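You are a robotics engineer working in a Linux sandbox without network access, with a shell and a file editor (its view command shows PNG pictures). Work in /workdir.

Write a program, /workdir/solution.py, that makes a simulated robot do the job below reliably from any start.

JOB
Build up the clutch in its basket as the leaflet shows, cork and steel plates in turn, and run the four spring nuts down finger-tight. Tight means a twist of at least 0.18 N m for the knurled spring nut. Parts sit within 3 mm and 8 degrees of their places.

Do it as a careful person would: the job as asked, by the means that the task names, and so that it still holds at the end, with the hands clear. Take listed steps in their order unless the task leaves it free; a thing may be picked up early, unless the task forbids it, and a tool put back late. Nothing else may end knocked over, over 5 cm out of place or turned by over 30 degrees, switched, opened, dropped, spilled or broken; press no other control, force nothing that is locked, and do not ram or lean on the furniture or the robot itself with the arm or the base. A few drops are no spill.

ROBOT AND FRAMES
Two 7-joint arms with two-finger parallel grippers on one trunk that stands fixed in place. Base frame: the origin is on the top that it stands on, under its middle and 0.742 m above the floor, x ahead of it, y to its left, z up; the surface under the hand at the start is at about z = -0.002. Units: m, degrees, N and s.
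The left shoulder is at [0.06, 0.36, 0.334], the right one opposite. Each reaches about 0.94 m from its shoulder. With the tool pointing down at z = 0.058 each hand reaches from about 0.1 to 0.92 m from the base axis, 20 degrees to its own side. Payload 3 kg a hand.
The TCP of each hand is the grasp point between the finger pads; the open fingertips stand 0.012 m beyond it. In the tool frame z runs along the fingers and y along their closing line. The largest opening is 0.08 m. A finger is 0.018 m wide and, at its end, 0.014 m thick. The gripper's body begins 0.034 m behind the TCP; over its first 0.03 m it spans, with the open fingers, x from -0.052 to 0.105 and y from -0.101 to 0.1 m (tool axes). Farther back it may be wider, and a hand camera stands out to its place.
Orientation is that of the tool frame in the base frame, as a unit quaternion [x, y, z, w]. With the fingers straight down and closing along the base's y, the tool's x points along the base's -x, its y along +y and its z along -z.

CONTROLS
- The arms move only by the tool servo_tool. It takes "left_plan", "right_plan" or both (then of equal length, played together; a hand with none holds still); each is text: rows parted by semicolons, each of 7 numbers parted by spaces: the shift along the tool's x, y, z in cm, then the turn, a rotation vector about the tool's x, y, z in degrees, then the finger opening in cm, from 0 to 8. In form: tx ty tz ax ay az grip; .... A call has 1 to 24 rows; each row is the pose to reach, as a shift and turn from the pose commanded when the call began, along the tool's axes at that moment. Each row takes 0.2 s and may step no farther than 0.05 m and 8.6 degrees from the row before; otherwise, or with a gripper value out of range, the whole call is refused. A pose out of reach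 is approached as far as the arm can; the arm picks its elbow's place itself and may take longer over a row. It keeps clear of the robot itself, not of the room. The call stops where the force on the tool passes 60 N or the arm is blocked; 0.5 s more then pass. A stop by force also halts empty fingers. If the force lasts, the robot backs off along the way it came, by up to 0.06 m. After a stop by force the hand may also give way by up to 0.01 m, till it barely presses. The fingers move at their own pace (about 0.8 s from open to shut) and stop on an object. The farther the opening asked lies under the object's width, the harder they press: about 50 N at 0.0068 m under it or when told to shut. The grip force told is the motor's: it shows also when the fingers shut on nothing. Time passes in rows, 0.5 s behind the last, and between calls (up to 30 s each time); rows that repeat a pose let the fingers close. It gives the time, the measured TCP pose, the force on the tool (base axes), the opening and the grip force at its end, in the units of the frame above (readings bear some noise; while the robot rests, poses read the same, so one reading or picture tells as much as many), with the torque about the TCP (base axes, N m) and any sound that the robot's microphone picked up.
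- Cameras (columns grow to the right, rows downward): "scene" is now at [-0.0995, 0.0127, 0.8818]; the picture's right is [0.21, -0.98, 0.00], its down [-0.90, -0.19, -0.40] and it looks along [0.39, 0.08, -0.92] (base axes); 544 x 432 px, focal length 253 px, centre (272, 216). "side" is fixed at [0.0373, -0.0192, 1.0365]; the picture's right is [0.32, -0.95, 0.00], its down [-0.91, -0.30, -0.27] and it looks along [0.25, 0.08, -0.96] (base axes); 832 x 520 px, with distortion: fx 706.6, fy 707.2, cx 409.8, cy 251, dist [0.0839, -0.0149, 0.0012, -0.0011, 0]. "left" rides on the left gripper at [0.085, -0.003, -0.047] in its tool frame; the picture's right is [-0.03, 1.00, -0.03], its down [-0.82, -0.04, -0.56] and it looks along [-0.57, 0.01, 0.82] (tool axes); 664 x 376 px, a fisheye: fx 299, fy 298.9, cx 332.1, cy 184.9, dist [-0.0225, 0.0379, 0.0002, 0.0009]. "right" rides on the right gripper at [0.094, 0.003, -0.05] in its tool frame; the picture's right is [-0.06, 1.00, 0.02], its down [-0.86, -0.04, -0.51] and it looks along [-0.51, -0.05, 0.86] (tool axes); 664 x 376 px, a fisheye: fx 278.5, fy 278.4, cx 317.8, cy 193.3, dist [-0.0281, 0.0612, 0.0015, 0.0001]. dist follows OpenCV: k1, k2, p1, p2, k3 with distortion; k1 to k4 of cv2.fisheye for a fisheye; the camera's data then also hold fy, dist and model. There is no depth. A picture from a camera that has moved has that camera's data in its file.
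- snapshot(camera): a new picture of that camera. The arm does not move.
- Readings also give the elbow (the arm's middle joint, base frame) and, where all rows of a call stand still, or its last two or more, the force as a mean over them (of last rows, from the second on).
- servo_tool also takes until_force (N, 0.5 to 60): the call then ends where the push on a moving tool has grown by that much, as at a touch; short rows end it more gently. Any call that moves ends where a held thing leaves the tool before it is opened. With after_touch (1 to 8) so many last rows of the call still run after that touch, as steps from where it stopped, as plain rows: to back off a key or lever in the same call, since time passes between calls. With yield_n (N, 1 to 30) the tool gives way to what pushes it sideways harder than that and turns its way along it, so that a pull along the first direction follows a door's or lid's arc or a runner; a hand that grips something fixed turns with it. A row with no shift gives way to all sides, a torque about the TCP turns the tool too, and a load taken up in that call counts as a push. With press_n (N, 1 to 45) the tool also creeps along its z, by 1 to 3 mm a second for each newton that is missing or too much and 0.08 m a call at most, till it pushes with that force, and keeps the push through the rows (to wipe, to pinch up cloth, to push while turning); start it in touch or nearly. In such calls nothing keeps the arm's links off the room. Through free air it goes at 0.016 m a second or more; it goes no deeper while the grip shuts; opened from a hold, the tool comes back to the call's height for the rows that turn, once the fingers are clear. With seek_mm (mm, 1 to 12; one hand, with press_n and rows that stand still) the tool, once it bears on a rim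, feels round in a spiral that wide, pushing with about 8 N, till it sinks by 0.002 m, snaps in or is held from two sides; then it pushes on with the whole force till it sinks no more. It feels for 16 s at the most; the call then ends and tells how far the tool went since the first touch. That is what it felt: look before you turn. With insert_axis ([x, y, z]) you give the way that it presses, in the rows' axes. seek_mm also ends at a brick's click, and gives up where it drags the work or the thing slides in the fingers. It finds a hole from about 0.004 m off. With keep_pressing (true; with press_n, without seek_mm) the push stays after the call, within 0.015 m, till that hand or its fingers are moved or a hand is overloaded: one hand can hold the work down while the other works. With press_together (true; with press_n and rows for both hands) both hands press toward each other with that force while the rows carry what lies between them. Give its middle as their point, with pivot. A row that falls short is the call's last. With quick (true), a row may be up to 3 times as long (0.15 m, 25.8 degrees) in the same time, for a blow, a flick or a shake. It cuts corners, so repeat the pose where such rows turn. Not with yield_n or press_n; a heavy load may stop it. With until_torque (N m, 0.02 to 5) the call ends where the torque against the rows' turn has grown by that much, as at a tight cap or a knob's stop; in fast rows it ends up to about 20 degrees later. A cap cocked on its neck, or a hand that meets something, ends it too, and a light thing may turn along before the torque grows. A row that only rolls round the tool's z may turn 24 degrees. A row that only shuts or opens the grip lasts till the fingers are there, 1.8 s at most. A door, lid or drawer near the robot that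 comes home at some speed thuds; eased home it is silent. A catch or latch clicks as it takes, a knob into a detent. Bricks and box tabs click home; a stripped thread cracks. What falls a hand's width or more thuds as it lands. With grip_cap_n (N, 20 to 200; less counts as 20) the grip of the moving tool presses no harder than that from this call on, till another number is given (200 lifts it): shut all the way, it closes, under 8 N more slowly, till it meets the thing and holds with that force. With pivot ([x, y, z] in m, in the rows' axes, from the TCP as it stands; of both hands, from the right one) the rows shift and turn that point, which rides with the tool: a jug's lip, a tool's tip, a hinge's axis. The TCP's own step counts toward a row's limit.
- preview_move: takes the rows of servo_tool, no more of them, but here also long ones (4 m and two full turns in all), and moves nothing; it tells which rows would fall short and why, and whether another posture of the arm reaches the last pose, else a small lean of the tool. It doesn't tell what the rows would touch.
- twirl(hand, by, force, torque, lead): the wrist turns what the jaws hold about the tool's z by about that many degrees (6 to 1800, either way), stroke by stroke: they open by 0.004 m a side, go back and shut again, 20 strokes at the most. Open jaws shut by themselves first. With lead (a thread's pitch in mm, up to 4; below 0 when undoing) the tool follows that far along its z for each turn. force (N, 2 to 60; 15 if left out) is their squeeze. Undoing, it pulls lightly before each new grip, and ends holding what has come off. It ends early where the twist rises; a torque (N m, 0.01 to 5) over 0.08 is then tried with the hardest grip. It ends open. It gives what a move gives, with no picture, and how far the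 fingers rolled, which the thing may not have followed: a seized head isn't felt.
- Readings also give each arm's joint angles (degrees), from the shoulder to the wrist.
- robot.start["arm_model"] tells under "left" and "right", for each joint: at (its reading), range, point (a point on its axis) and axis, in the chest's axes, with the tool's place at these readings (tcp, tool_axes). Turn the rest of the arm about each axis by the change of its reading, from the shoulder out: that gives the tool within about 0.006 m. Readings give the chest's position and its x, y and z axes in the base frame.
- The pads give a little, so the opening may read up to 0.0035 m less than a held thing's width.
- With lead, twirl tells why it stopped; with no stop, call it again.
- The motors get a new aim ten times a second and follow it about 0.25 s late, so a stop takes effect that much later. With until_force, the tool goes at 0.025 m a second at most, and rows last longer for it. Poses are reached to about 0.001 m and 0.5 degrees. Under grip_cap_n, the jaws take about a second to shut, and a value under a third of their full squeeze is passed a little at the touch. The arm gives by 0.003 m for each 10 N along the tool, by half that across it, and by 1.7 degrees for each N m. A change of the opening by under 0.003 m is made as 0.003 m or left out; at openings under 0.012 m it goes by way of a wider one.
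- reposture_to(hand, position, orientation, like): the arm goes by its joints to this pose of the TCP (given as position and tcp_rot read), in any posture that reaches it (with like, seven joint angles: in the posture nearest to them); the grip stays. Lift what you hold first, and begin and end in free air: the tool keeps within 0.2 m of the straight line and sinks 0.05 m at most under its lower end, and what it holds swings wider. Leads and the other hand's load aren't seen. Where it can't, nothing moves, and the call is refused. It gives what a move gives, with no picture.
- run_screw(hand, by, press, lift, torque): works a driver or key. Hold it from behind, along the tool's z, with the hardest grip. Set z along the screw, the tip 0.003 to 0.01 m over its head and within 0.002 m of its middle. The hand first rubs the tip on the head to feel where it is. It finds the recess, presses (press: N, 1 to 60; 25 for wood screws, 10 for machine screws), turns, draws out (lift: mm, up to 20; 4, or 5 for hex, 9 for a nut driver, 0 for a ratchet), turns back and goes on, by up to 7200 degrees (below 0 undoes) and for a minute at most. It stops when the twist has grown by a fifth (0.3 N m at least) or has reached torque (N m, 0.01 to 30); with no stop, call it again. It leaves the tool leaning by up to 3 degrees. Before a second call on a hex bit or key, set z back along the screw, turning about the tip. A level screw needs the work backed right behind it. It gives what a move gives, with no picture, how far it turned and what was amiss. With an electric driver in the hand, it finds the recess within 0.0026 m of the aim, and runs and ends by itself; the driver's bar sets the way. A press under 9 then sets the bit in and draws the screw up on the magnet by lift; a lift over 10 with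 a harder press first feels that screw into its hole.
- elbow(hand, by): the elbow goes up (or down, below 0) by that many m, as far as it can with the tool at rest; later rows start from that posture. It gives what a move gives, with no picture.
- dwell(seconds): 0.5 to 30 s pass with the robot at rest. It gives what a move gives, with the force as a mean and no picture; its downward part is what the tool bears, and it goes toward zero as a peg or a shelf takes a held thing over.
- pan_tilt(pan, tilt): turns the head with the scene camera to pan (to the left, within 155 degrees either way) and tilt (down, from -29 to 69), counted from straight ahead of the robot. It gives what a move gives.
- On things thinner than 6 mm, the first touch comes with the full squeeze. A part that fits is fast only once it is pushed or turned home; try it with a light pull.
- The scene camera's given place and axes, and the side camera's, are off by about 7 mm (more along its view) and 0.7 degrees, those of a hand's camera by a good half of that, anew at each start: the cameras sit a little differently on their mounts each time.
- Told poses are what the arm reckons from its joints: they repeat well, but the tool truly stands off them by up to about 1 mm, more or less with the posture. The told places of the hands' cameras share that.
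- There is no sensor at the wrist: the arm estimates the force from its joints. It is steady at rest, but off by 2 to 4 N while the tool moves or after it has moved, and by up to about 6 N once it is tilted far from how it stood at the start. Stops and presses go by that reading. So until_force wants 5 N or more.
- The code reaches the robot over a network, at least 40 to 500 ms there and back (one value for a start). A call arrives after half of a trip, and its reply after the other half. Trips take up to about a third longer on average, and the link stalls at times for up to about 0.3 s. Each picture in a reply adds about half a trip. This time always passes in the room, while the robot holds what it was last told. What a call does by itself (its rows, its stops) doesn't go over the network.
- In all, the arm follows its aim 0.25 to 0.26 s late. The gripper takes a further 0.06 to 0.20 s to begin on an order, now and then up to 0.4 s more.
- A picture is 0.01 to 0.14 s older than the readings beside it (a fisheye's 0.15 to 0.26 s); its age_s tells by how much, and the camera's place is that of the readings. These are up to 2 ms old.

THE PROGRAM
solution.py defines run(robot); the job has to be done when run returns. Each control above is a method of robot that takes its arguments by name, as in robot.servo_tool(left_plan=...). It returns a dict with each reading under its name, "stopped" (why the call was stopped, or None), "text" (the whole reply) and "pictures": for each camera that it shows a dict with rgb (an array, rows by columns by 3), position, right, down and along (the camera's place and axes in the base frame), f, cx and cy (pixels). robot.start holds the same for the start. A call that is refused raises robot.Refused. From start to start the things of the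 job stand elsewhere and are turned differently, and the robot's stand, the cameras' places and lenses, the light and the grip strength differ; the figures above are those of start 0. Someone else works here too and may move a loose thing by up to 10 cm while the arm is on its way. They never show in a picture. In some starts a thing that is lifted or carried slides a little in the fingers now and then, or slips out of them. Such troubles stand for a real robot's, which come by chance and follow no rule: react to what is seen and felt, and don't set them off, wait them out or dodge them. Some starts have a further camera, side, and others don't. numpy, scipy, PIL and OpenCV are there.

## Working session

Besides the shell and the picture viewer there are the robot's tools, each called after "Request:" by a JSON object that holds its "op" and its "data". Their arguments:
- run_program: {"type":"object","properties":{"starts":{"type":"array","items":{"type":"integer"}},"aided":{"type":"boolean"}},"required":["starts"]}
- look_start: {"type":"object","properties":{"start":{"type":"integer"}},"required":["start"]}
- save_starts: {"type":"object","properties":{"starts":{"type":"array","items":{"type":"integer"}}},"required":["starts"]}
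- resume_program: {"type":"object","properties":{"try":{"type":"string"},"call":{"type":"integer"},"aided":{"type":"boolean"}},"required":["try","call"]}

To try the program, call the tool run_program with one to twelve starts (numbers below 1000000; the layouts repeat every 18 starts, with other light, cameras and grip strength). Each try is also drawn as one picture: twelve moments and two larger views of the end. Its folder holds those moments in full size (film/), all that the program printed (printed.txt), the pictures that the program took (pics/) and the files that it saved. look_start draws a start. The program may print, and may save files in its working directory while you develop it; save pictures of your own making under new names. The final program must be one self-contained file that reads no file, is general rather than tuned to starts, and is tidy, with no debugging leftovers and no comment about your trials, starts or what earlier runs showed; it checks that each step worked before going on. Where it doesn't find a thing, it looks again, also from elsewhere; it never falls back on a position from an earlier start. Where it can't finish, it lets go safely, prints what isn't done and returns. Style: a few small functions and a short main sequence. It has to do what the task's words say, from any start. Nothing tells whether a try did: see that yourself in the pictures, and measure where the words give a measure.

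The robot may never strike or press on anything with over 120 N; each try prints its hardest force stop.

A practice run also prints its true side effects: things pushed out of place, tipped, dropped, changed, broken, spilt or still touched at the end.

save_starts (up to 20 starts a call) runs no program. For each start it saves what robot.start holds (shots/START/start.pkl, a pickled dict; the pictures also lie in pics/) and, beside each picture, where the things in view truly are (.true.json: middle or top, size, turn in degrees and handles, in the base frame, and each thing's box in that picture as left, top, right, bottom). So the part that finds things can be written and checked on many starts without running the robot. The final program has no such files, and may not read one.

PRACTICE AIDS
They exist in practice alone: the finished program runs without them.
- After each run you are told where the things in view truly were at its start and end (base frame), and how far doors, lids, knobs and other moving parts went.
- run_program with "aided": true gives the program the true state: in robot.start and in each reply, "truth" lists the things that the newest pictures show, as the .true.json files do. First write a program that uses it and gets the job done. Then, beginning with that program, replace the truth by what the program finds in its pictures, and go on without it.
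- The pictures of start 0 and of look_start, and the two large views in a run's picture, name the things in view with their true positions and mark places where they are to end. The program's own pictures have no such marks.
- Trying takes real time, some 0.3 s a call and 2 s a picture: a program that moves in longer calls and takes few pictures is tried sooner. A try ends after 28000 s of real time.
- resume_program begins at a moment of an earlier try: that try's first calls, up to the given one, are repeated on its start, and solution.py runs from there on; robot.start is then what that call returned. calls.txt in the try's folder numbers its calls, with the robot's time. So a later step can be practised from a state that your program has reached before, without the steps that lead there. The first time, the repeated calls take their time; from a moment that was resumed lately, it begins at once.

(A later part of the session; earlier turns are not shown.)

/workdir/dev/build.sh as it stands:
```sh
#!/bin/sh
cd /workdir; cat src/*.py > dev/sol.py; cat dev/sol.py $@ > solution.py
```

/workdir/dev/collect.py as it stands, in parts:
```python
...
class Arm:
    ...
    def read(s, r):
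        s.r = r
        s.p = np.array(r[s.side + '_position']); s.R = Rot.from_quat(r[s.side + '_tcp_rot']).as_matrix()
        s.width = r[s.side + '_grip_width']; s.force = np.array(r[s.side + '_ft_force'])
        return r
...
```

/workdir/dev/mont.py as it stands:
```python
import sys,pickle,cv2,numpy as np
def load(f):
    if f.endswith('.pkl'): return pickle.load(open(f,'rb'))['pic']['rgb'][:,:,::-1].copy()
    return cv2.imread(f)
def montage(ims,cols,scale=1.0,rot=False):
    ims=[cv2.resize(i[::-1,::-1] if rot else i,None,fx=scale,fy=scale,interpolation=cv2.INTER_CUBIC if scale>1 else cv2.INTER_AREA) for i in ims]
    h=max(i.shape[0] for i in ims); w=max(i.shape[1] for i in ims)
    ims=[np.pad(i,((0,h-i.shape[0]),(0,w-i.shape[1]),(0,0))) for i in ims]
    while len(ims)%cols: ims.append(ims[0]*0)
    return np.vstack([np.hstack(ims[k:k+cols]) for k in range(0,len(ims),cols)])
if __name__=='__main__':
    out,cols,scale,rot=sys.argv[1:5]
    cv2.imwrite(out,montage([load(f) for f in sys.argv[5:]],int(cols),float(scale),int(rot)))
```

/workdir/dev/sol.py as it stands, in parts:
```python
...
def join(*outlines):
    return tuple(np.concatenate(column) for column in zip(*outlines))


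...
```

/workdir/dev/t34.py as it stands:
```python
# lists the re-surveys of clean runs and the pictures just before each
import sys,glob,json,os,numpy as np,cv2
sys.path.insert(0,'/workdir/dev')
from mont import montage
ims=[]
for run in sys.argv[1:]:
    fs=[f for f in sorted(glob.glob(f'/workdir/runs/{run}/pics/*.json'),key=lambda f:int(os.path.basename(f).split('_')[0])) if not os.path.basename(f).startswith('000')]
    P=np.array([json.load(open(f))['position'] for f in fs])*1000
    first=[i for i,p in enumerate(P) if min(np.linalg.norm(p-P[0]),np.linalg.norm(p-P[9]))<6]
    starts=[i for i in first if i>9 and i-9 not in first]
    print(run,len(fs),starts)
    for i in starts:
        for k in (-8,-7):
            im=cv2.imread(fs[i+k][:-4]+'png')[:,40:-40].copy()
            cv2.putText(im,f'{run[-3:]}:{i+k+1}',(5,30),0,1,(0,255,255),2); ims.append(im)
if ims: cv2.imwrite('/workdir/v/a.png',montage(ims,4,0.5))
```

```bash
cd /workdir; sh dev/build.sh; rm -rf dev/src_051; cp -r src dev/src_051; cat src/20_camera.py src/30_models.py
```

```text
# ---------------------------------------------------------------- hand cameras

LUMA_CHROMA = np.array([[0.33, 0.34, 0.33], [0.8, -0.8, 0.0], [0.4, 0.4, -0.8]], np.float32)
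FINGER_PIECES = [[(0, 10), (15, 10), (15, -6), (0, -14)],
                 [(15, -6), (7, -6), (16, -24), (28, -22)],
                 [(28, -22), (12, -22), (0, -45), (28, -45)]]


def grain_of(colours):
    """Edge directions as doubled angles, each of a length that tends to 1 for a clear edge."""
    tones = cv2.GaussianBlur(colours @ LUMA_CHROMA.T, (0, 0), 0.7)
    slope = ((np.gradient(tones, axis=0) + 1j * np.gradient(tones, axis=1)) ** 2).sum(-1)
    return slope / (abs(slope) + 60)


class View:
    """A picture of a hand's fisheye camera and the pose it was taken from."""

    def __init__(self, picture, tool, opening):
        self.rgb, self.tool, self.opening = picture["rgb"], tool, opening
        axes = np.array([picture["right"], picture["down"], picture["along"]]).T
        self.told = Pose(np.array(picture["position"]) * 1000, turn(*turn_of(axes)))
        self.eye = self.told
        self.focal = np.array([picture["f"], picture.get("fy", picture["f"])])
        self.centre = np.array([picture["cx"], picture["cy"]])
        self.lens = [*picture["dist"][::-1], 1.0]
        self.free = np.ones(self.rgb.shape[:2], np.uint8)

    def correct(self, mount, gains):
        """Applies the camera's true mount and white balance, and masks the fingers."""
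        self.eye = self.told @ mount
        self.rgb = np.clip(self.rgb * gains + 0.5, 0, 255 * gains.min()).astype(np.uint8)
        rows, columns = np.indices(self.free.shape)
        self.free[np.hypot(columns - self.centre[0], rows - self.centre[1]) > 305] = 0
        for side, piece in itertools.product((-1, 1), FINGER_PIECES):
            self.hide(self.tool([(x, side * (self.opening / 2 + y), z) for y, z in piece for x in (-10, 10)]))
        return self

    def hide(self, points):
        cv2.fillConvexPoly(self.free, cv2.convexHull(self.project(points).round().astype(np.int32)), 0)

    def project(self, points):
        q = (points - self.eye.p) @ self.eye.R
        across = np.hypot(q[..., 0], q[..., 1]) + 1e-9
        angle = np.arctan2(across, q[..., 2])
        return q[..., :2] * (angle * np.polyval(self.lens, angle ** 2) / across)[..., None] * self.focal + self.centre

    def rays(self, pixels):
        """Directions in the camera's own axes."""
        m = (pixels - self.centre) / self.focal
        table = np.linspace(0, 1.6, 800)
        angle = np.interp(np.linalg.norm(m, axis=-1), table * np.polyval(self.lens, table ** 2), table)[..., None]
        return np.concatenate([unit(m) * np.sin(angle), np.cos(angle)], -1)

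    def colours(self, pixels):
        return cv2.remap(self.rgb, pixels.astype(np.float32), None, cv2.INTER_CUBIC,
                         borderMode=cv2.BORDER_REPLICATE).astype(np.float32)

    def sees(self, pixels):
        flat = pixels.astype(np.float32).reshape(-1, pixels.shape[-2], 2)
        return cv2.remap(self.free, flat, None, cv2.INTER_NEAREST).reshape(pixels.shape[:-1]) > 0

    def edges(self, points, tangents, reach):
        """For each model point the best edge across it: its pixel, normal and a weight from 0 to 1."""
        pixels = self.project(points)
        along = unit(self.project(points + 0.1 * tangents) - pixels)
        normal = along[:, ::-1] * [1, -1]
        steps = np.arange(-reach - 1, reach + 1.1, 0.5)
        line = pixels[:, None] + steps[:, None] * normal[:, None]
        profile = np.mean([self.colours(line + k * along[:, None]) for k in (-1, 0, 1)], 0) @ LUMA_CHROMA.T
        brightness = np.clip(profile[..., 0].mean() / 80, 0.5, 1)
        slope = np.linalg.norm(profile[:, 2:] - profile[:, :-2], axis=-1) / brightness
        slope = ndimage.gaussian_filter1d(slope, 0.6, axis=1)
        before, middle, after = slope[:, :-2], slope[:, 1:-1], slope[:, 2:]
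        peaks = middle * (middle >= before) * (middle > after)
        best = np.arange(len(points)), np.argmax(np.sqrt(peaks) * np.exp(-(steps[2:-2] / reach) ** 2), 1)
        bend = np.minimum(before[best] + after[best] - 2 * middle[best], -1e-3)
        offset = steps[2:-2][best[1]] + np.clip(0.25 * (before[best] - after[best]) / bend, -0.5, 0.5)
        found = pixels + offset[:, None] * normal
        weight = np.clip((peaks[best] - 3) / 9, 0, 1) * self.sees(pixels) * self.sees(found)
        return found, normal, weight


def matched_rays(views):
    """Rays to the same feature in two views, as arrays: first view, its ray, second view, its ray."""
    sift = cv2.SIFT_create(1200, contrastThreshold=0.02, enable_precise_upscale=True)
    features = []
    for view in views:
        keys, codes = sift.detectAndCompute(cv2.cvtColor(view.rgb, cv2.COLOR_RGB2GRAY), None)
        features.append((np.array([k.pt for k in keys]), np.sqrt(codes / codes.sum(1, keepdims=True))))
    rows = []
    for (i, (pa, ca)), (j, (pb, cb)) in itertools.combinations(enumerate(features), 2):
        rows += [(i, *pa[m.queryIdx], j, *pb[m.trainIdx])
                 for m, second in cv2.BFMatcher().knnMatch(ca, cb, k=2) if m.distance < 0.8 * second.distance]
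    rows = np.array(rows)
    rows = rows[apart(rows[:, 1:3], rows[:, 4:]) > 3]
    return rows[:, 0].astype(int), views[0].rays(rows[:, 1:3]), rows[:, 3].astype(int), views[0].rays(rows[:, 4:])


def cross_rays(eyes, matches):
    """How many pixels each pair of rays misses by, where they meet, and the sine of their angle."""
    places, axes = np.array([e.p for e in eyes]), np.array([e.R for e in eyes])
    i, a, j, b = matches
    a, b, base = np.einsum("nij,nj->ni", axes[i], a), np.einsum("nij,nj->ni", axes[j], b), places[j] - places[i]
    na, nb, both = np.cross(base, a), np.cross(base, b), np.cross(a, b)
    miss = 290 * (na * b).sum(1) / np.sqrt((na ** 2 + nb ** 2).sum(1) + 1e-9)
    sine = np.linalg.norm(both, axis=1) + 1e-9
    return miss, places[i] + a * ((nb * both).sum(1) / sine ** 2)[:, None], sine


def pad_edges():
    """Edges of the fully opened finger pads, in the tool's axes."""
    return join(*[line for s in (-1, 1) for line in (segment((9, 49.2 * s, -3), (9, 49.2 * s, 7), 6),
                                                      segment((9, 42 * s, 9.3), (9, 47 * s, 9.3), 6))])


def calibrate(views):
    """The camera's true mount and white balance from overlapping views, and a point cloud of the bench."""
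    def mount(x):
        return Pose(x[:3], turn(*x[3:]))

    def ray_misses(x):
        return cross_rays([v.told @ mount(x) for v in views], matches)[0]

    def on_tool(x):
        riding.eye = seat @ mount(x)
        return riding

    matches, x = matched_rays(views), np.zeros(6)
    for tolerance in (3, 1, 0.4):
        x = least_squares(ray_misses, x, loss="cauchy", f_scale=tolerance).x

    seats = [v.tool.inverse() @ v.told for v in views]
    seat = Pose(np.mean([s.p for s in seats], 0), Rotation.from_matrix([s.R for s in seats]).mean().as_matrix())
    riding = copy.copy(views[0])
    riding.rgb = (sum(v.rgb.astype(np.uint16) for v in views) // len(views)).astype(np.uint8)
    points, tangents = pad_edges()

    def all_misses(x):
        rays = ray_misses(x) / 0.4
        pads = weight * ((on_tool(x).project(points) - found) * normal).sum(1)
        return np.r_[np.sign(rays) * np.sqrt(np.log1p(rays ** 2) * 60 / len(rays)), 3 * pads]

    for reach in (14, 5, 3):
        found, normal, weight = on_tool(x).edges(points, tangents, reach)
        x = least_squares(all_misses, x).x
    miss, cloud, sine = cross_rays([v.told @ mount(x) for v in views], matches)
    pixels = np.concatenate([v.rgb[::8, 60:-60:8].reshape(-1, 3) for v in views]).astype(float)
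    pixels = pixels[(pixels.min(1) > 60) & (pixels.max(1) < 240) & (pixels.max(1) < 1.6 * pixels.min(1))]
    grey = np.median(pixels / pixels.mean(1, keepdims=True), 0)
    return mount(x), grey.min() / grey, cloud[(abs(miss) < 0.7) & (sine > 0.25)]


# ---------------------------------------------------------------- shapes of the parts
# An outline gives points on a part's visible edges and their tangents, for an eye in the part's
# own frame: z along its axis, zero at its underside. All of it grows with the kit's scale.

TRAY_TOP, RAIL_TOP, PEG_TOP = 15.0, 19.0, 22.0
RING_OUT, RING_IN = 49.7, 38.0
TAB_OUT, TOOTH_IN = 55.5, 34.7
CORK_TOP, STEEL_TOP = 3.0, 2.0
PLATE_FACE, PLATE_RIM, BOSS_TOP, BOSS_RADIUS = 4.8, 5.5, 16.6, 13.2
FOOT_HALF, FOOT_TOP, GEAR_RADIUS, GEAR_TOP = 50.0, 6.5, 61.5, 19.0
WALL_IN, WALL_OUT, WALL_TOP = 51.8, 55.5, 44.0
HUB_FLOOR, HUB_TOP = 27.0, 40.0
POST_CIRCLE, POST_TOP, STUD_TOP = 27.7, 63.0, 76.0
SPRING_RADIUS, SPRING_TOP = 7.75, 20.0
NUT_RADIUS, NUT_TOP = 8.4, 11.0
HEAD_RADIUS, STEM_RADIUS, STEM_TOP, BUTTON_TOP = 9.3, 3.85, 10.5, 20.0


def join(*outlines):
    return tuple(np.concatenate(column) for column in zip(*outlines))


def segment(a, b, count):
    return np.linspace(a, b, count), np.tile(unit(np.subtract(b, a)), (count, 1))


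def arc(radius, z, angles, centre=(0, 0, 0)):
    angles = np.ravel(angles).astype(float)
    return radius * toward(angles) + z * UP + centre, toward(angles + 90)


def circle(radius, z, count, centre=(0, 0, 0)):
    return arc(radius, z, (np.arange(count) + 0.5) * 360 / count, centre)


def repeated(count, *outlines):
    points, tangents = join(*outlines)
    return join(*[(points @ R.T, tangents @ R.T) for R in (turn(z=k * 360 / count) for k in range(count))])


def rim(radius, low, high, angles, eye, inner=False):
    """Where a round wall meets what lies behind it: its foot where the wall shows, else its top."""
    points, tangents = arc(radius, high, angles)
    points[(toward(np.ravel(angles)) @ eye > radius) != inner, 2] = low
    return points, tangents


def flanks(radius, low, high, count, eye, centre=(0, 0, 0)):
    sight = eye - centre
    half = np.degrees(np.arccos(min(radius / np.hypot(*sight[:2]), 1)))
    feet = radius * toward(azimuth(sight) + np.array([-half, half])) + centre
    return join(*[segment(foot + low * UP, foot + high * UP, count) for foot in feet])


def spokes(period, offsets):
    return np.add.outer(np.arange(0, 360, period), offsets)


CORK_MARKS = repeated(8, segment((TAB_OUT, -3.5, 2.3), (TAB_OUT, 3.5, 2.3), 3),
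                      *[segment((51.7, y, 2.3), (53.8, y, 2.3), 2) for y in (-5.6, 5.6)])
STEEL_MARKS = repeated(12, segment((TOOTH_IN, -1.6, STEEL_TOP), (TOOTH_IN, 1.6, STEEL_TOP), 2),
                       arc(RING_IN, STEEL_TOP, [12, 18]),
                       *[segment((36.3, y, 1.5), (37, y, 1.5), 1) for y in (-3.6, 3.6)])
PLATE_MARKS = repeated(4, circle(5.15, PLATE_FACE, 12, (POST_CIRCLE, 0, 0)))
BASKET_MARKS = repeated(8, arc(WALL_IN, WALL_TOP, np.arange(12.5, 35, 5)), arc(WALL_OUT, WALL_TOP, np.arange(12.5, 35, 5)),
                        *[segment((52.3, y, WALL_TOP), (53.7, y, WALL_TOP), 2) for y in (-8.2, 8.2)])


def cork_outline(eye):
    return join(CORK_MARKS, arc(RING_OUT, CORK_TOP, spokes(45, [10, 19, 26, 35])),
                rim(RING_IN, 0.7, 2.3, spokes(15, [7.5]), eye, inner=True))


def steel_outline(eye):
    return join(STEEL_MARKS, circle(RING_OUT, STEEL_TOP, 48))


def plate_outline(eye):
    return join(PLATE_MARKS, rim(RING_OUT, 0.5, PLATE_RIM - 0.5, spokes(10, [5]), eye), circle(4.5, BOSS_TOP, 12))


def basket_outline(eye):
    posts = [flanks(4.5, HUB_TOP + 3, POST_TOP - 3, 5, eye, POST_CIRCLE * toward(a)) for a in range(0, 360, 90)]
    return join(BASKET_MARKS, repeated(6, segment((-3, 9.3, HUB_TOP), (3, 9.3, HUB_TOP), 3)), *posts)


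def turned_outline(eye, drums, bore=None):
    """The visible edges of stacked drums, each given as radius, foot and top."""
    pieces = [circle(bore, z, 16) for z, shows in ((0, eye[2] < 0), (drums[-1][2], eye[2] > drums[-1][2])) if bore and shows]
    for radius, low, high in drums:
        pieces.append(flanks(radius, low + 1.5, high - 1.5, int((high - low) / 2.5), eye))
        for z, shows in ((low, eye[2] < low), (high, eye[2] > high)):
            near_side = azimuth(eye) + np.linspace(-72, 72, round(1.1 * radius))
            pieces.append(circle(radius, z, round(2.4 * radius)) if shows else arc(radius, z, near_side))
    points, tangents = join(*pieces)
    sight = points[:, None] + unit(eye - points)[:, None] * np.arange(1, 25)[:, None]
    hidden = np.any([(apart(sight, (0, 0)) < radius - 0.3) & (sight[..., 2] > low) & (sight[..., 2] < high)
                     for radius, low, high in drums], (0, 2))
    return points[~hidden], tangents[~hidden]


def spring_outline(eye):
    return turned_outline(eye, [(7.4, 1.1, 19.1)], 5.4)


def nut_outline(eye):
    return turned_outline(eye, [(8.1, -0.5, NUT_TOP)], 2.8)


def button_outline(eye):
    return turned_outline(eye, [(3.7, 0.4, 11.0), (9.0, 11.0, 19.3)])


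@dataclass(frozen=True, eq=False)
class Kind:
    """A sort of part. The jaws close across span (from its axis), with their tips at level.

    Over the basket it may be let go once its underside is lower than caught.
    """
    name: str
    outline: object
    radius: float
    height: float
    span: tuple
    level: float
    caught: float
    period: float = 15
    marks: tuple = None


CORK = Kind("cork plate", cork_outline, TAB_OUT, CORK_TOP, (37.0, TAB_OUT), -4.0, 50, 45, CORK_MARKS)
STEEL = Kind("steel plate", steel_outline, RING_OUT, STEEL_TOP, (TOOTH_IN, RING_OUT), -4.0, 50, 30, STEEL_MARKS)
PLATE = Kind("pressure plate", plate_outline, RING_OUT, PLATE_RIM, (-BOSS_RADIUS, BOSS_RADIUS), 7.5, 42, 90, PLATE_MARKS)
BUTTON = Kind("thrust button", button_outline, HEAD_RADIUS, BUTTON_TOP, (-HEAD_RADIUS, HEAD_RADIUS), 12.5, 50)
SPRING = Kind("spring", spring_outline, SPRING_RADIUS, SPRING_TOP, (-SPRING_RADIUS, SPRING_RADIUS), 10.0, 58)
NUT = Kind("spring nut", nut_outline, NUT_RADIUS, NUT_TOP, (-NUT_RADIUS, NUT_RADIUS), 4.5, 72.5)
STACK = CORK, STEEL, CORK, STEEL, CORK, PLATE


@dataclass(eq=False)
class Part:
    kind: Kind
    pose: Pose
    score: float = 20.0

    @property
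    def middle(self):
        return self.pose([0, 0, self.kind.height / 2])

    @property
    def top(self):
        return self.hull()[:, 2].max()

    @property
    def bottom(self):
        return self.hull()[:, 2].min()

    @property
    def lying(self):
        return abs(self.pose.tilt - 90) < 45 and not self.kind.marks

    def upended(self):
        return replace(self, pose=self.pose @ Pose(self.kind.height * UP, turn(x=180)))

    def hull(self):
        return self.pose(np.concatenate([circle(self.kind.radius, z, 24)[0] for z in (0, self.kind.height)]))

    def covers(self, points, margin):
        """Which points lie under or over it."""
        distance = apart(points, self.middle)
        return (distance > self.kind.span[0] * self.pose.scale - margin) & (distance < apart(self.hull(), self.middle).max() + margin)


def best_first(parts):
    return sorted(parts, key=lambda part: -part.score)
```

```bash
cd /workdir && cat src/40_fit.py src/45_find.py
```

```text
# ---------------------------------------------------------------- measuring

def nudged(pose, step):
    return Pose(pose.p + step[:3], turn(*step[3:6]) @ pose.R, pose.scale * (1 + step[6]))


def fit(views, outline, pose, shift=(5, 5, 5), lean=0.0, spin=10.0, grow=0.0, reaches=(5, 3, 2, 2)):
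    """Moves a pose until the outline lies on the views' edges, about as far as the bounds allow.

    Gives the pose and the share of the outline that was found.
    """
    bounds = np.array([*shift, lean, lean, spin, grow]) + 1e-6
    probes = np.diag([0.1] * 6 + [0.001])
    moved, support = np.zeros(7), 0.0
    for reach in reaches:
        rows, seen = [], 0
        for view in views:
            points, tangents = outline(pose.inverse()(view.eye.p))
            pixels = view.project(pose(points))
            found, normal, weight = view.edges(pose(points), tangents @ pose.R.T, reach)
            slopes = [((view.project(nudged(pose, d)(points)) - pixels) * normal).sum(1) / d.sum() for d in probes]
            rows.append(np.column_stack([*slopes, ((found - pixels) * normal).sum(1), weight]))
            seen += max(view.sees(pixels).sum(), 0.3 * len(points))
        rows = np.concatenate(rows)
        slopes, miss, weight = rows[:, :7], rows[:, 7], rows[:, 8]
        step = np.zeros(7)
        for tolerance in np.geomspace(reach, 0.5, 6):
            trust = weight / (1 + ((miss - slopes @ step) / tolerance) ** 2)
            step = np.linalg.solve(slopes.T * trust @ slopes + np.diag(bounds ** -2),
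                                   slopes.T @ (trust * miss) - moved / bounds ** 2)
        pose, moved = nudged(pose, step), moved + step
        support = (weight * np.exp(-(miss - slopes @ step) ** 2)).sum() / seen
    return pose, support


def search(views, guesses, reach):
    """The guess of a small part whose outline follows the views' edges best, shifted by up to reach."""
    shifts = grid(*[np.arange(-r, r + 0.1, 0.8) for r in reach])
    middle, scores = guesses[0].middle, np.zeros((len(guesses), len(shifts)), np.float32)
    for view in views:
        moves = (view.project(middle + shifts) - view.project(middle)).round().astype(int)
        far = abs(moves).max()
        corner = view.project(middle).round() - far - 60
        patch = corner + np.dstack(np.indices((2 * far + 121,) * 2))
        grain = ndimage.gaussian_filter(grain_of(110 * np.log(view.colours(patch) + 25)), 0.6)
        windows = sliding_window_view(grain * view.sees(patch), (2 * far + 1,) * 2)
        for score, guess in zip(scores, guesses):
            points, tangents = guess.kind.outline(guess.pose.inverse()(view.eye.p))
            pixels = view.project(guess.pose(points))
            along = unit(view.project(guess.pose(points + 0.1 * tangents)) - pixels) @ [1, 1j]
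            cells = np.clip(pixels - corner - far + 0.5, 0, 120).astype(int)
            match = -np.tensordot(along ** -2, windows[*cells.T], 1).real - 0.2 * view.sees(pixels).sum()
            score += match[*(moves + far).T] / len(views)
    best, shift = np.unravel_index(np.argmax(scores), scores.shape)
    return Part(guesses[best].kind, guesses[best].pose.shifted(shifts[shift]), scores.max())


def tints(colours):
    """How warm, how red and how blue each colour is, from 0 to 1."""
    red, green, blue = np.moveaxis(colours, -1, 0)
    warmth, redness = (red - blue) / (red + blue + 20), (red - green) / (red + green + 20)
    return np.clip([(warmth - 0.05) / 0.08, (redness - 0.15) / 0.1, (-warmth - 0.12) / 0.1], 0, 1)


class Chart:
    """A grid on which views are laid out as seen from above, in the base frame or a given one."""

    def __init__(self, low, high, pitch, frame=Pose(np.zeros(3))):
        self.low, self.pitch, self.frame = np.array(low[:2], float), pitch, frame
        self.xy = np.stack(np.meshgrid(*[np.arange(a, b, pitch, dtype=float) for a, b in zip(low[:2], high[:2])],
                                       indexing="ij"), -1)

    def picture(self, view, z):
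        """The view's colours on the grid at that height, and where they are of use."""
        pixels = view.project(self.frame(np.dstack([self.xy, np.full(self.xy.shape[:2], z)])))
        eye = self.frame.inverse()(view.eye.p)
        return view.colours(pixels), view.sees(pixels) & (apart(self.xy, eye) < 1.7 * (eye[2] - z))

    def cells(self, points):
        index = np.round((np.asarray(points)[..., :2] - self.low) / self.pitch).astype(int)
        return tuple(np.moveaxis(np.clip(index, 0, np.array(self.xy.shape[:2]) - 1), -1, 0))

    def grain(self, views, z):
        """Edge directions that the views agree on at that height, as doubled angles."""
        total, count = 0, 0.5
        for view in views:
            colours, good = self.picture(view, z)
            total, count = total + good * grain_of(colours), count + good
        return total / count

    def vote(self, views, z):
        """The tints at that height, averaged over the views."""
        total, count = 0, 0
        for view in views:
            colours, good = self.picture(view, z)
            total, count = total + good * tints(colours), count + good
        return total / np.maximum(count, 2.5)

    def peaks(self, score, spacing, least):
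        tops = (score == ndimage.maximum_filter(score, int(2 * spacing / self.pitch))) & (score > least)
        return sorted(zip(score[tops], self.xy[tops]), key=lambda top: -top[0])

    def circles(self, grain, radii):
        """How well circles of these radii about each cell follow the grain."""
        span = np.arange(-int(64 / self.pitch), int(64 / self.pitch) + 1) * self.pitch
        around = np.add.outer(span, 1j * span)
        band = sum(np.exp(-((abs(around) - r) / self.pitch) ** 2) for r in radii)
        kernel = band * np.exp(2j * np.angle(around)) / band.sum()
        return sum(cv2.filter2D(part(grain).astype(np.float32), -1, part(kernel)) for part in (np.real, np.imag))

    def best_turn(self, grain, marks, centre, period, scales):
        """The pose about centre at which the marks follow the grain best, and how well."""
        points, tangents = (v[:, 0] + 1j * v[:, 1] for v in marks)
        shifts = np.add.outer([-1, 0, 1], [-1j, 0, 1j]).ravel() * self.pitch
        angle, scale, shift = (a.reshape(-1, 1) for a in np.meshgrid(np.arange(0, period, 1.5), scales, shifts))
        spin = np.exp(1j * np.radians(angle))
        placed = complex(*centre[:2]) + shift + scale * spin * points
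        score = -(grain[self.cells(np.dstack([placed.real, placed.imag]))] / (spin * tangents) ** 2).real.mean(1)
        k = np.argmax(score)
        return self.frame @ Pose(centre + [shift[k, 0].real, shift[k, 0].imag, 0], turn(z=angle[k, 0]), scale[k, 0]), score[k]


def facing(views, point, most=5):
    """The nearest views that show the point."""
    showing = [v for v in views if v.sees(v.project(point[None]))[0]]
    return sorted(showing or views, key=lambda v: np.linalg.norm(v.eye.p - point))[:most]


# ---------------------------------------------------------------- finding things

BENCH_AREA = (20, -500), (620, 520)
LANE = 220.0
FAINT, SURE = 6.0, 10.0
RESTING_TILTS = {SPRING: (0, 48, 90), NUT: (0, 90), BUTTON: (0, 63, 90, 180)}


def find_basket(views, cloud):
    """The basket's pose: on the table top, with a post on its x axis, at the kit's scale."""
    chart = Chart(*BENCH_AREA, 1.5)
    racked = np.median(cloud[abs(cloud[:, 2] - 15) < 35, 2])
    grain = chart.grain(views, racked)
    scale = max(np.arange(0.92, 1.15, 0.02), key=lambda k: sum(
        score for score, _ in chart.peaks(chart.circles(grain, [RING_IN * k, RING_OUT * k]), 60, 0)[:5]))
    table = racked - RAIL_TOP - CORK_TOP
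    grain = chart.grain(views, table + WALL_TOP * scale)
    rounds = chart.peaks(chart.circles(grain, [WALL_IN * scale, WALL_OUT * scale]), 60, 0)[:4]
    pose, score = max((chart.best_turn(grain, BASKET_MARKS, at_height(xy, table), 45, [scale]) for _, xy in rounds), key=by_score)
    if score < 0.25:
        raise Trouble("the basket is not in sight")
    return max((fit(facing(views, pose.p, 10), basket_outline, pose.spun(a), grow=0.03) for a in (0, 45, 90, 135)), key=by_score)[0]


class Leaflet:
    """The slanted sheet behind the work. Beyond a lane at either end, other sheets may stand in line with it."""

    def __init__(self, cloud, basket):
        x, y, z = (cloud - basket.p).T
        points = cloud[(x > 120) & (x < 550) & (abs(y) < 300) & (z > 35)]
        slant = np.array([np.median(points[:, 0] - 0.6 * points[:, 2]), 0, 0.6])
        self.slant = least_squares(lambda slant: self.before(points, slant), slant, loss="cauchy", f_scale=3).x
        self.ends = np.percentile(self.along(points[abs(self.before(points, self.slant)) < 6]), [1, 99]) + [-30, 30]

    @staticmethod
    def before(points, slant):
        return slant[0] + points[..., 1:] @ slant[1:] - points[..., 0]

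    def along(self, points):
        return points[..., 1] + self.slant[1] * points[..., 0]

    def gap(self, points):
        """How far the points keep off it."""
        beside = abs(self.along(points) - self.ends.mean()) - np.ptp(self.ends) / 2
        return np.maximum(self.before(points, self.slant), np.minimum(beside, LANE - beside))


def not_edge_on(views, plate):
    return [view for view in views if unit(view.eye.p - plate.middle) @ plate.pose.R[:, 2] > 0.35] or views


def warmth(views, ring):
    """The share of a ring's face that has the colour of cork."""
    face = ring.pose(circle((RING_IN + RING_OUT) / 2, ring.kind.height, 48)[0])[None]
    samples = [tints(view.colours(view.project(face)))[0][view.sees(view.project(face))] for view in not_edge_on(views, ring)]
    return np.concatenate([[0.5], *samples]).mean()


def measure_plate(views, plate, lean):
    pose, support = fit(not_edge_on(views, plate), plate.kind.outline, plate.pose, lean=lean)
    return Part(plate.kind, pose, np.interp(support, (0, 0.46, 0.6, 1), (0, FAINT, SURE, 2 * SURE)))


def find_plates(views, basket):
    """Round things that may be loose cork, steel and pressure plates lying about level."""
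    chart, found = Chart(*BENCH_AREA, 1.5), []
    for z in basket.p[2] + np.array([RAIL_TOP, TRAY_TOP, TRAY_TOP / 2, 0]) + 2.5:
        grain = chart.grain(views, z)
        for _, xy in chart.peaks(chart.circles(grain, basket.scale * np.array([RING_IN, RING_OUT])), 30, 0.25):
            if apart(xy, basket.p) > 60 and all(apart(xy, plate.middle) > 30 for plate in found if plate.score > SURE):
                turns = {kind: chart.best_turn(grain, kind.marks, at_height(xy, z - 2.5), kind.period, [basket.scale])
                         for kind in (CORK, STEEL, PLATE)}
                kind = max(turns, key=lambda kind: turns[kind][1])
                found.append(measure_plate(facing(views, at_height(xy, z), 8), Part(kind, turns[kind][0]), lean=0))
    return [plate for plate in found if all(plate.score >= other.score for other in found if apart(plate.middle, other.middle) < 30)]


def find_stray(views, kind, place, reach, basket, known=()):
    """The best match for a loose plate that lies within reach of a place, at any slant."""
    def fits_the_bill(plate):
        brink = basket((WALL_TOP - 2 if kind is CORK else HUB_TOP - 1) * UP)
        sunk = apart(plate.middle, brink) < 25 and plate.pose.p[2] < brink[2] and plate.pose.tilt < 3
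        listed = any(np.linalg.norm(plate.middle - other.middle) < 8 for other in known)
        return not sunk and not listed and (warmth(views, plate) > 0.35) == (kind is CORK)

    rounds, found = [], []
    for slant in grid(*[range(-45, 46, 9)] * 2):
        chart = Chart([-reach - 45] * 2, [reach + 45] * 2, 2.5, Pose(at_height(place, basket.p[2] + 36), turn(*slant)))
        for z in range(-35, 36, 5) if np.hypot(*slant) < 47 else ():
            scores = chart.circles(chart.grain(views, z), basket.scale * np.array([RING_IN, RING_OUT]))
            peaks = chart.peaks(scores * (apart(chart.xy, (0, 0)) < reach), 10, 0)
            rounds += [(np.r_[chart.frame(at_height(xy, z)), slant / 2], chart, at_height(xy, z), score) for score, xy in peaks[:3]]
    while rounds and len(found) < 30:
        key, chart, centre, _ = max(rounds, key=by_score)
        rounds = [other for other in rounds if np.linalg.norm(other[0] - key) > 8]
        pose, _ = chart.best_turn(chart.grain(views, centre[2]), kind.marks, centre - kind.height * UP, kind.period, [basket.scale])
        found.append(measure_plate(views, Part(kind, pose), lean=6))
    for plate in best_first(filter(fits_the_bill, found))[:4]:
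        found += [measure_plate(views, Part(kind, plate.pose.spun(kind.period * k / 6)), lean=6) for k in range(6)]
    return next(filter(fits_the_bill, best_first(found)), Part(kind, Pose(place), 0))


def find_spots(views, chart, levels, scale, plates=()):
    """Small red or golden things, as rough guesses of springs and nuts."""
    scores, reds = [], []
    distance = np.hypot(*np.mgrid[-10:11, -10:11]) * chart.pitch
    covered = np.any([apart(chart.xy, plate.middle) < plate.kind.radius * scale + 4 for plate in plates], 0)
    for z in levels:
        warm, red, _ = chart.vote(views, z)
        warm = ndimage.white_tophat(np.maximum(warm, covered), size=(19, 1))
        warm = ndimage.convolve(warm, (distance < 7) / (distance < 7).sum())
        scores.append(warm - 0.5 * ndimage.maximum_filter(warm, footprint=abs(distance - 18.5) < 1.5))
        reds.append(ndimage.uniform_filter(red, 5))
    spots = []
    for _, xy in chart.peaks(np.max(scores, 0), 12, 0.35):
        layer = np.argmax([score[chart.cells(xy)] for score in scores])
        kind = SPRING if reds[layer][chart.cells(xy)] > 0.4 else NUT
        spots.append(Part(kind, Pose(at_height(xy, levels[layer] - kind.height / 2), scale=scale)))
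    return spots


def way_up(views, part):
    """A standing button the way up that its stem shows; a stem on top is the harder one to see."""
    if part.kind is not BUTTON or abs(part.pose.tilt - 90) < 70:
        return part
    twin = replace(part, pose=part.pose @ Pose((STEM_TOP + BUTTON_TOP) * UP, turn(x=180)))
    return max(part, twin, key=lambda button: search(views, [button], (1.6, 1.6, 1.6)).score + button.pose.tilt / 60)


def identify(views, spot):
    """What small part is at a spot and how it lies."""
    guesses = [Part(kind, Pose(spot.middle, turn(z=angle) @ turn(y=tilt), spot.pose.scale) @ Pose(-kind.height / 2 * UP))
               for kind in ([SPRING] if spot.kind is SPRING else [NUT, BUTTON])
               for tilt in RESTING_TILTS[kind] for angle in range(0, 360, 12 if tilt % 180 else 360)]
    part = way_up(views, search(views, guesses, (10, 10, 10)))
    return replace(part, pose=fit(views, part.kind.outline, part.pose, (2, 2, 2), reaches=(3, 2, 2))[0])


def fixture_heights(chart, views, basket, parts):
    """A height map of the blue racks and tray with their rails and pegs, and of the basket."""
    covered = np.any([part.covers(chart.xy, 3) for part in parts], 0)
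    smeared = np.any([part.covers(chart.xy, 20) for part in parts if not part.kind.marks], 0)
    warm, _, blue = chart.vote(views, basket.p[2] + RAIL_TOP)
    pegs = ndimage.binary_closing(blue > 0.6, iterations=3) & (warm + blue < 0.3) & ~covered
    rails = (warm > 0.3) & (blue < 0.15) & ~covered & ~smeared
    lengthwise = np.zeros((49, 49), bool)
    lengthwise[*np.round(24 + np.outer(toward(wrap(basket.heading, 90))[:2], range(-24, 25))).astype(int)] = True
    rails |= covered & ndimage.binary_closing(rails, lengthwise)
    slabs = ndimage.binary_closing(chart.vote(views, basket.p[2] + 12)[2] > 0.5, iterations=2)
    heights = np.select([pegs, rails, slabs], [PEG_TOP, RAIL_TOP, TRAY_TOP], 0.0)
    local = basket.inverse()(np.dstack([chart.xy, heights]))[..., :2]
    for half, top in (FOOT_HALF + 6, 0), (FOOT_HALF, FOOT_TOP):
        heights[abs(local).max(-1) < half] = top * basket.scale
    towers = [((0, 0), GEAR_RADIUS, GEAR_TOP), ((0, 0), WALL_OUT, WALL_TOP + 2), ((0, 0), BOSS_RADIUS, 57)]
    for centre, radius, top in towers + [(POST_CIRCLE * toward(a), 6, STUD_TOP) for a in range(0, 360, 90)]:
        heights[apart(local, centre) < radius] = top * basket.scale
    return basket.p[2] + heights
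```

```bash
cd /workdir && python3 dev/t34.py 046_start224 046_start225 046_start226 046_start227 046_start228 046_start229 046_start230 046_start231 046_start232 046_start234 046_start235
```

```text
046_start224 162 []
046_start225 191 [149]
046_start226 191 [125]
046_start227 220 [61, 98]
046_start228 167 []
046_start229 192 [62]
046_start230 162 []
046_start231 196 [166]
046_start232 285 [53, 83, 220, 255]
046_start234 191 [149]
046_start235 192 [150]
```

```bash
cd /workdir; sh dev/build.sh; cmp solution.py dev/sol.py && python3 -m pyflakes solution.py; python3 -c "import ast;ast.parse(open('solution.py').read())"; grep -nE "open\(|pickle|truth|print\(|log\(" solution.py; diff -r src dev/src_051 && echo same; ls runs | tail -3
```

```text
485:        grain = ndimage.gaussian_filter(grain_of(110 * np.log(view.colours(patch) + 25)), 0.6)
823:    def in_open(self, pose):
850:        stops = start, self.in_open(start), self.in_open(goal), goal
900:                self.go(lifted(self.in_open(self.aim), z + 80), until_force=12)
1476:        print(f"Stopped: {trouble}. Not done: {', '.join(goal.kind.name for goal in goals[len(bench.seated):])}.")
same
048_start53
050_start233
051_start233
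python3.13: No module named pyflakes
```

View /workdir/v/a.png

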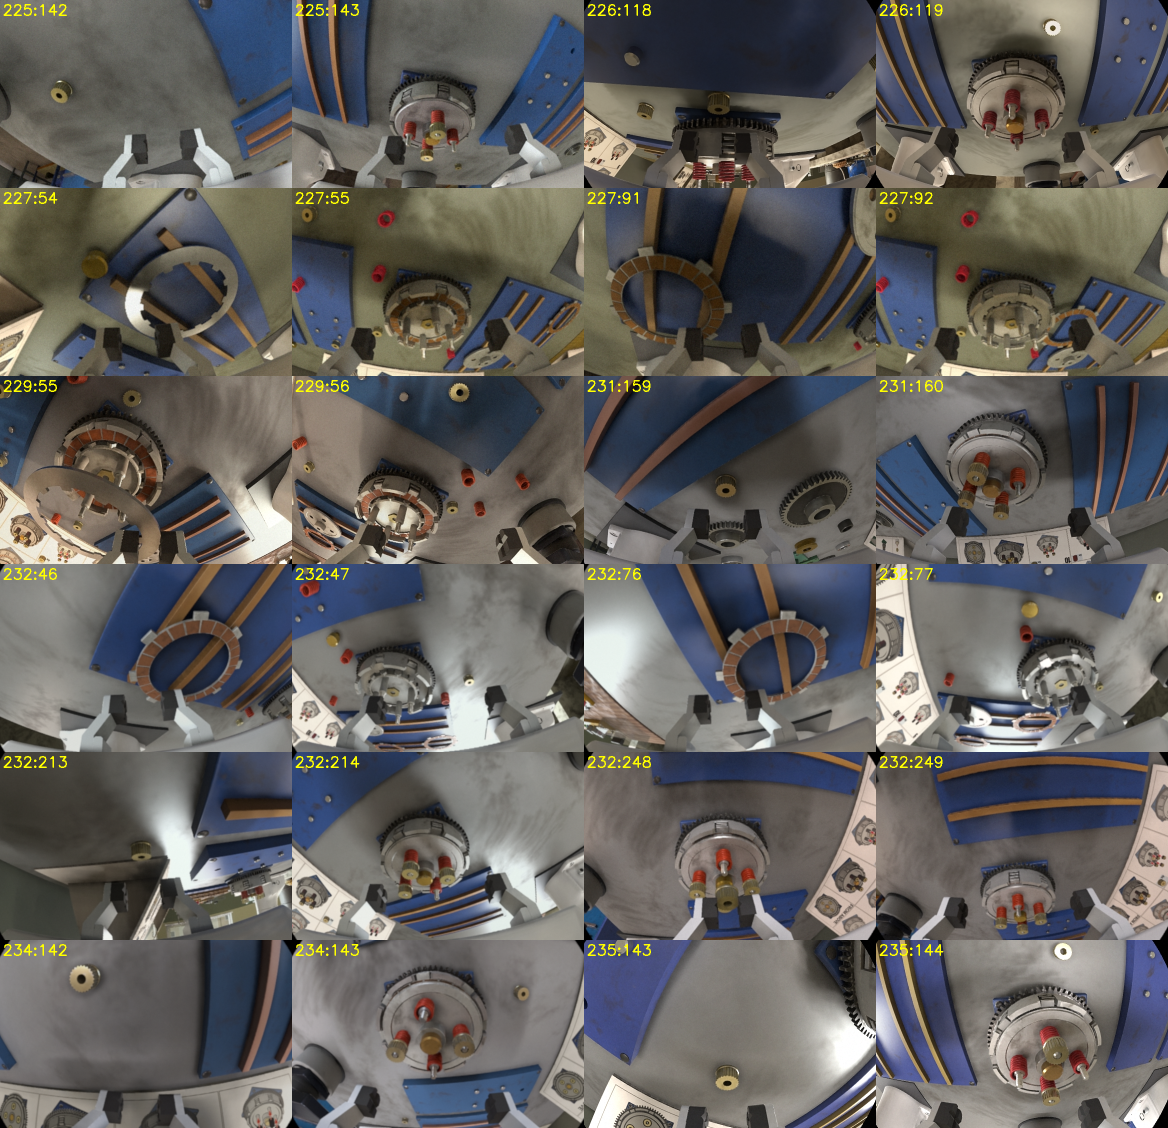

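```bash
cd /workdir && cat > dev/t38.py <<'E'
# calls after a given picture of a clean run
import sys
for a in sys.argv[1:]:
    run,k=a.split(':'); L=[l.split() for l in open(f'/workdir/runs/{run}/calls.txt')]
    idx=[i for i,l in enumerate(L) if l[-1]=='snapshot']; i,j=idx[int(k)-1],idx[int(k)]
    print(a,L[i][0],' '.join(f'{L[n][3][:4]}{float(L[n][1])-float(L[n-1][1]):.1f}' for n in range(i+1,j+1)))
E
python3 dev/t38.py 046_start225:142 046_start226:118 046_start227:54 046_start227:91 046_start231:159 046_start232:46 046_start232:76 046_start232:213 046_start232:248 046_start234:142 046_start235:143
```

```text
046_start225:142 849 serv1.3 prev0.2 serv3.0 snap0.2
046_start226:118 544 serv1.5 serv2.6 serv1.6 serv2.3 serv1.8 serv1.8 serv1.7 serv2.5 serv1.3 repo6.2 prev0.3 serv4.5 serv4.4 serv0.9 serv1.0 serv0.9 serv3.0 serv1.3 serv1.6 prev0.4 serv2.5 snap0.3
046_start227:54 235 serv1.3 serv2.6 serv1.3 serv2.1 serv1.3 prev0.2 serv5.3 snap0.1
046_start227:91 380 serv1.4 serv0.8 serv0.9 serv0.9 serv2.7 serv1.4 serv2.3 serv1.5 prev0.2 serv4.2 prev0.2 serv5.5 snap0.1
046_start231:159 869 serv1.5 serv1.0 serv0.9 serv0.9 serv2.5 serv1.5 prev0.4 serv4.9 snap0.3
046_start232:46 186 serv1.5 serv0.9 serv0.9 serv2.6 serv1.3 serv1.9 serv1.3 serv1.7 prev0.3 serv5.5 serv1.0 snap0.2
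046_start232:76 296 serv1.4 serv2.5 serv1.6 serv2.3 serv1.5 prev0.3 serv3.0 prev0.4 serv3.5 snap0.2
046_start232:213 1039 serv1.5 serv0.9 serv0.9 serv0.9 serv2.5 serv1.4 serv2.3 serv1.7 prev0.3 serv2.0 serv2.3 prev0.3 serv3.6 snap0.2
046_start232:248 1201 prev1.3 serv3.9 serv4.1 serv0.9 serv1.0 serv2.5 serv1.3 serv1.5 prev0.4 serv3.5 snap0.2
046_start234:142 754 serv1.8 prev0.7 serv4.5 snap0.6
046_start235:143 746 serv1.4 serv2.5 serv1.6 serv2.3 serv1.7 prev0.2 serv1.8 prev0.3 serv5.1 snap0.2
```

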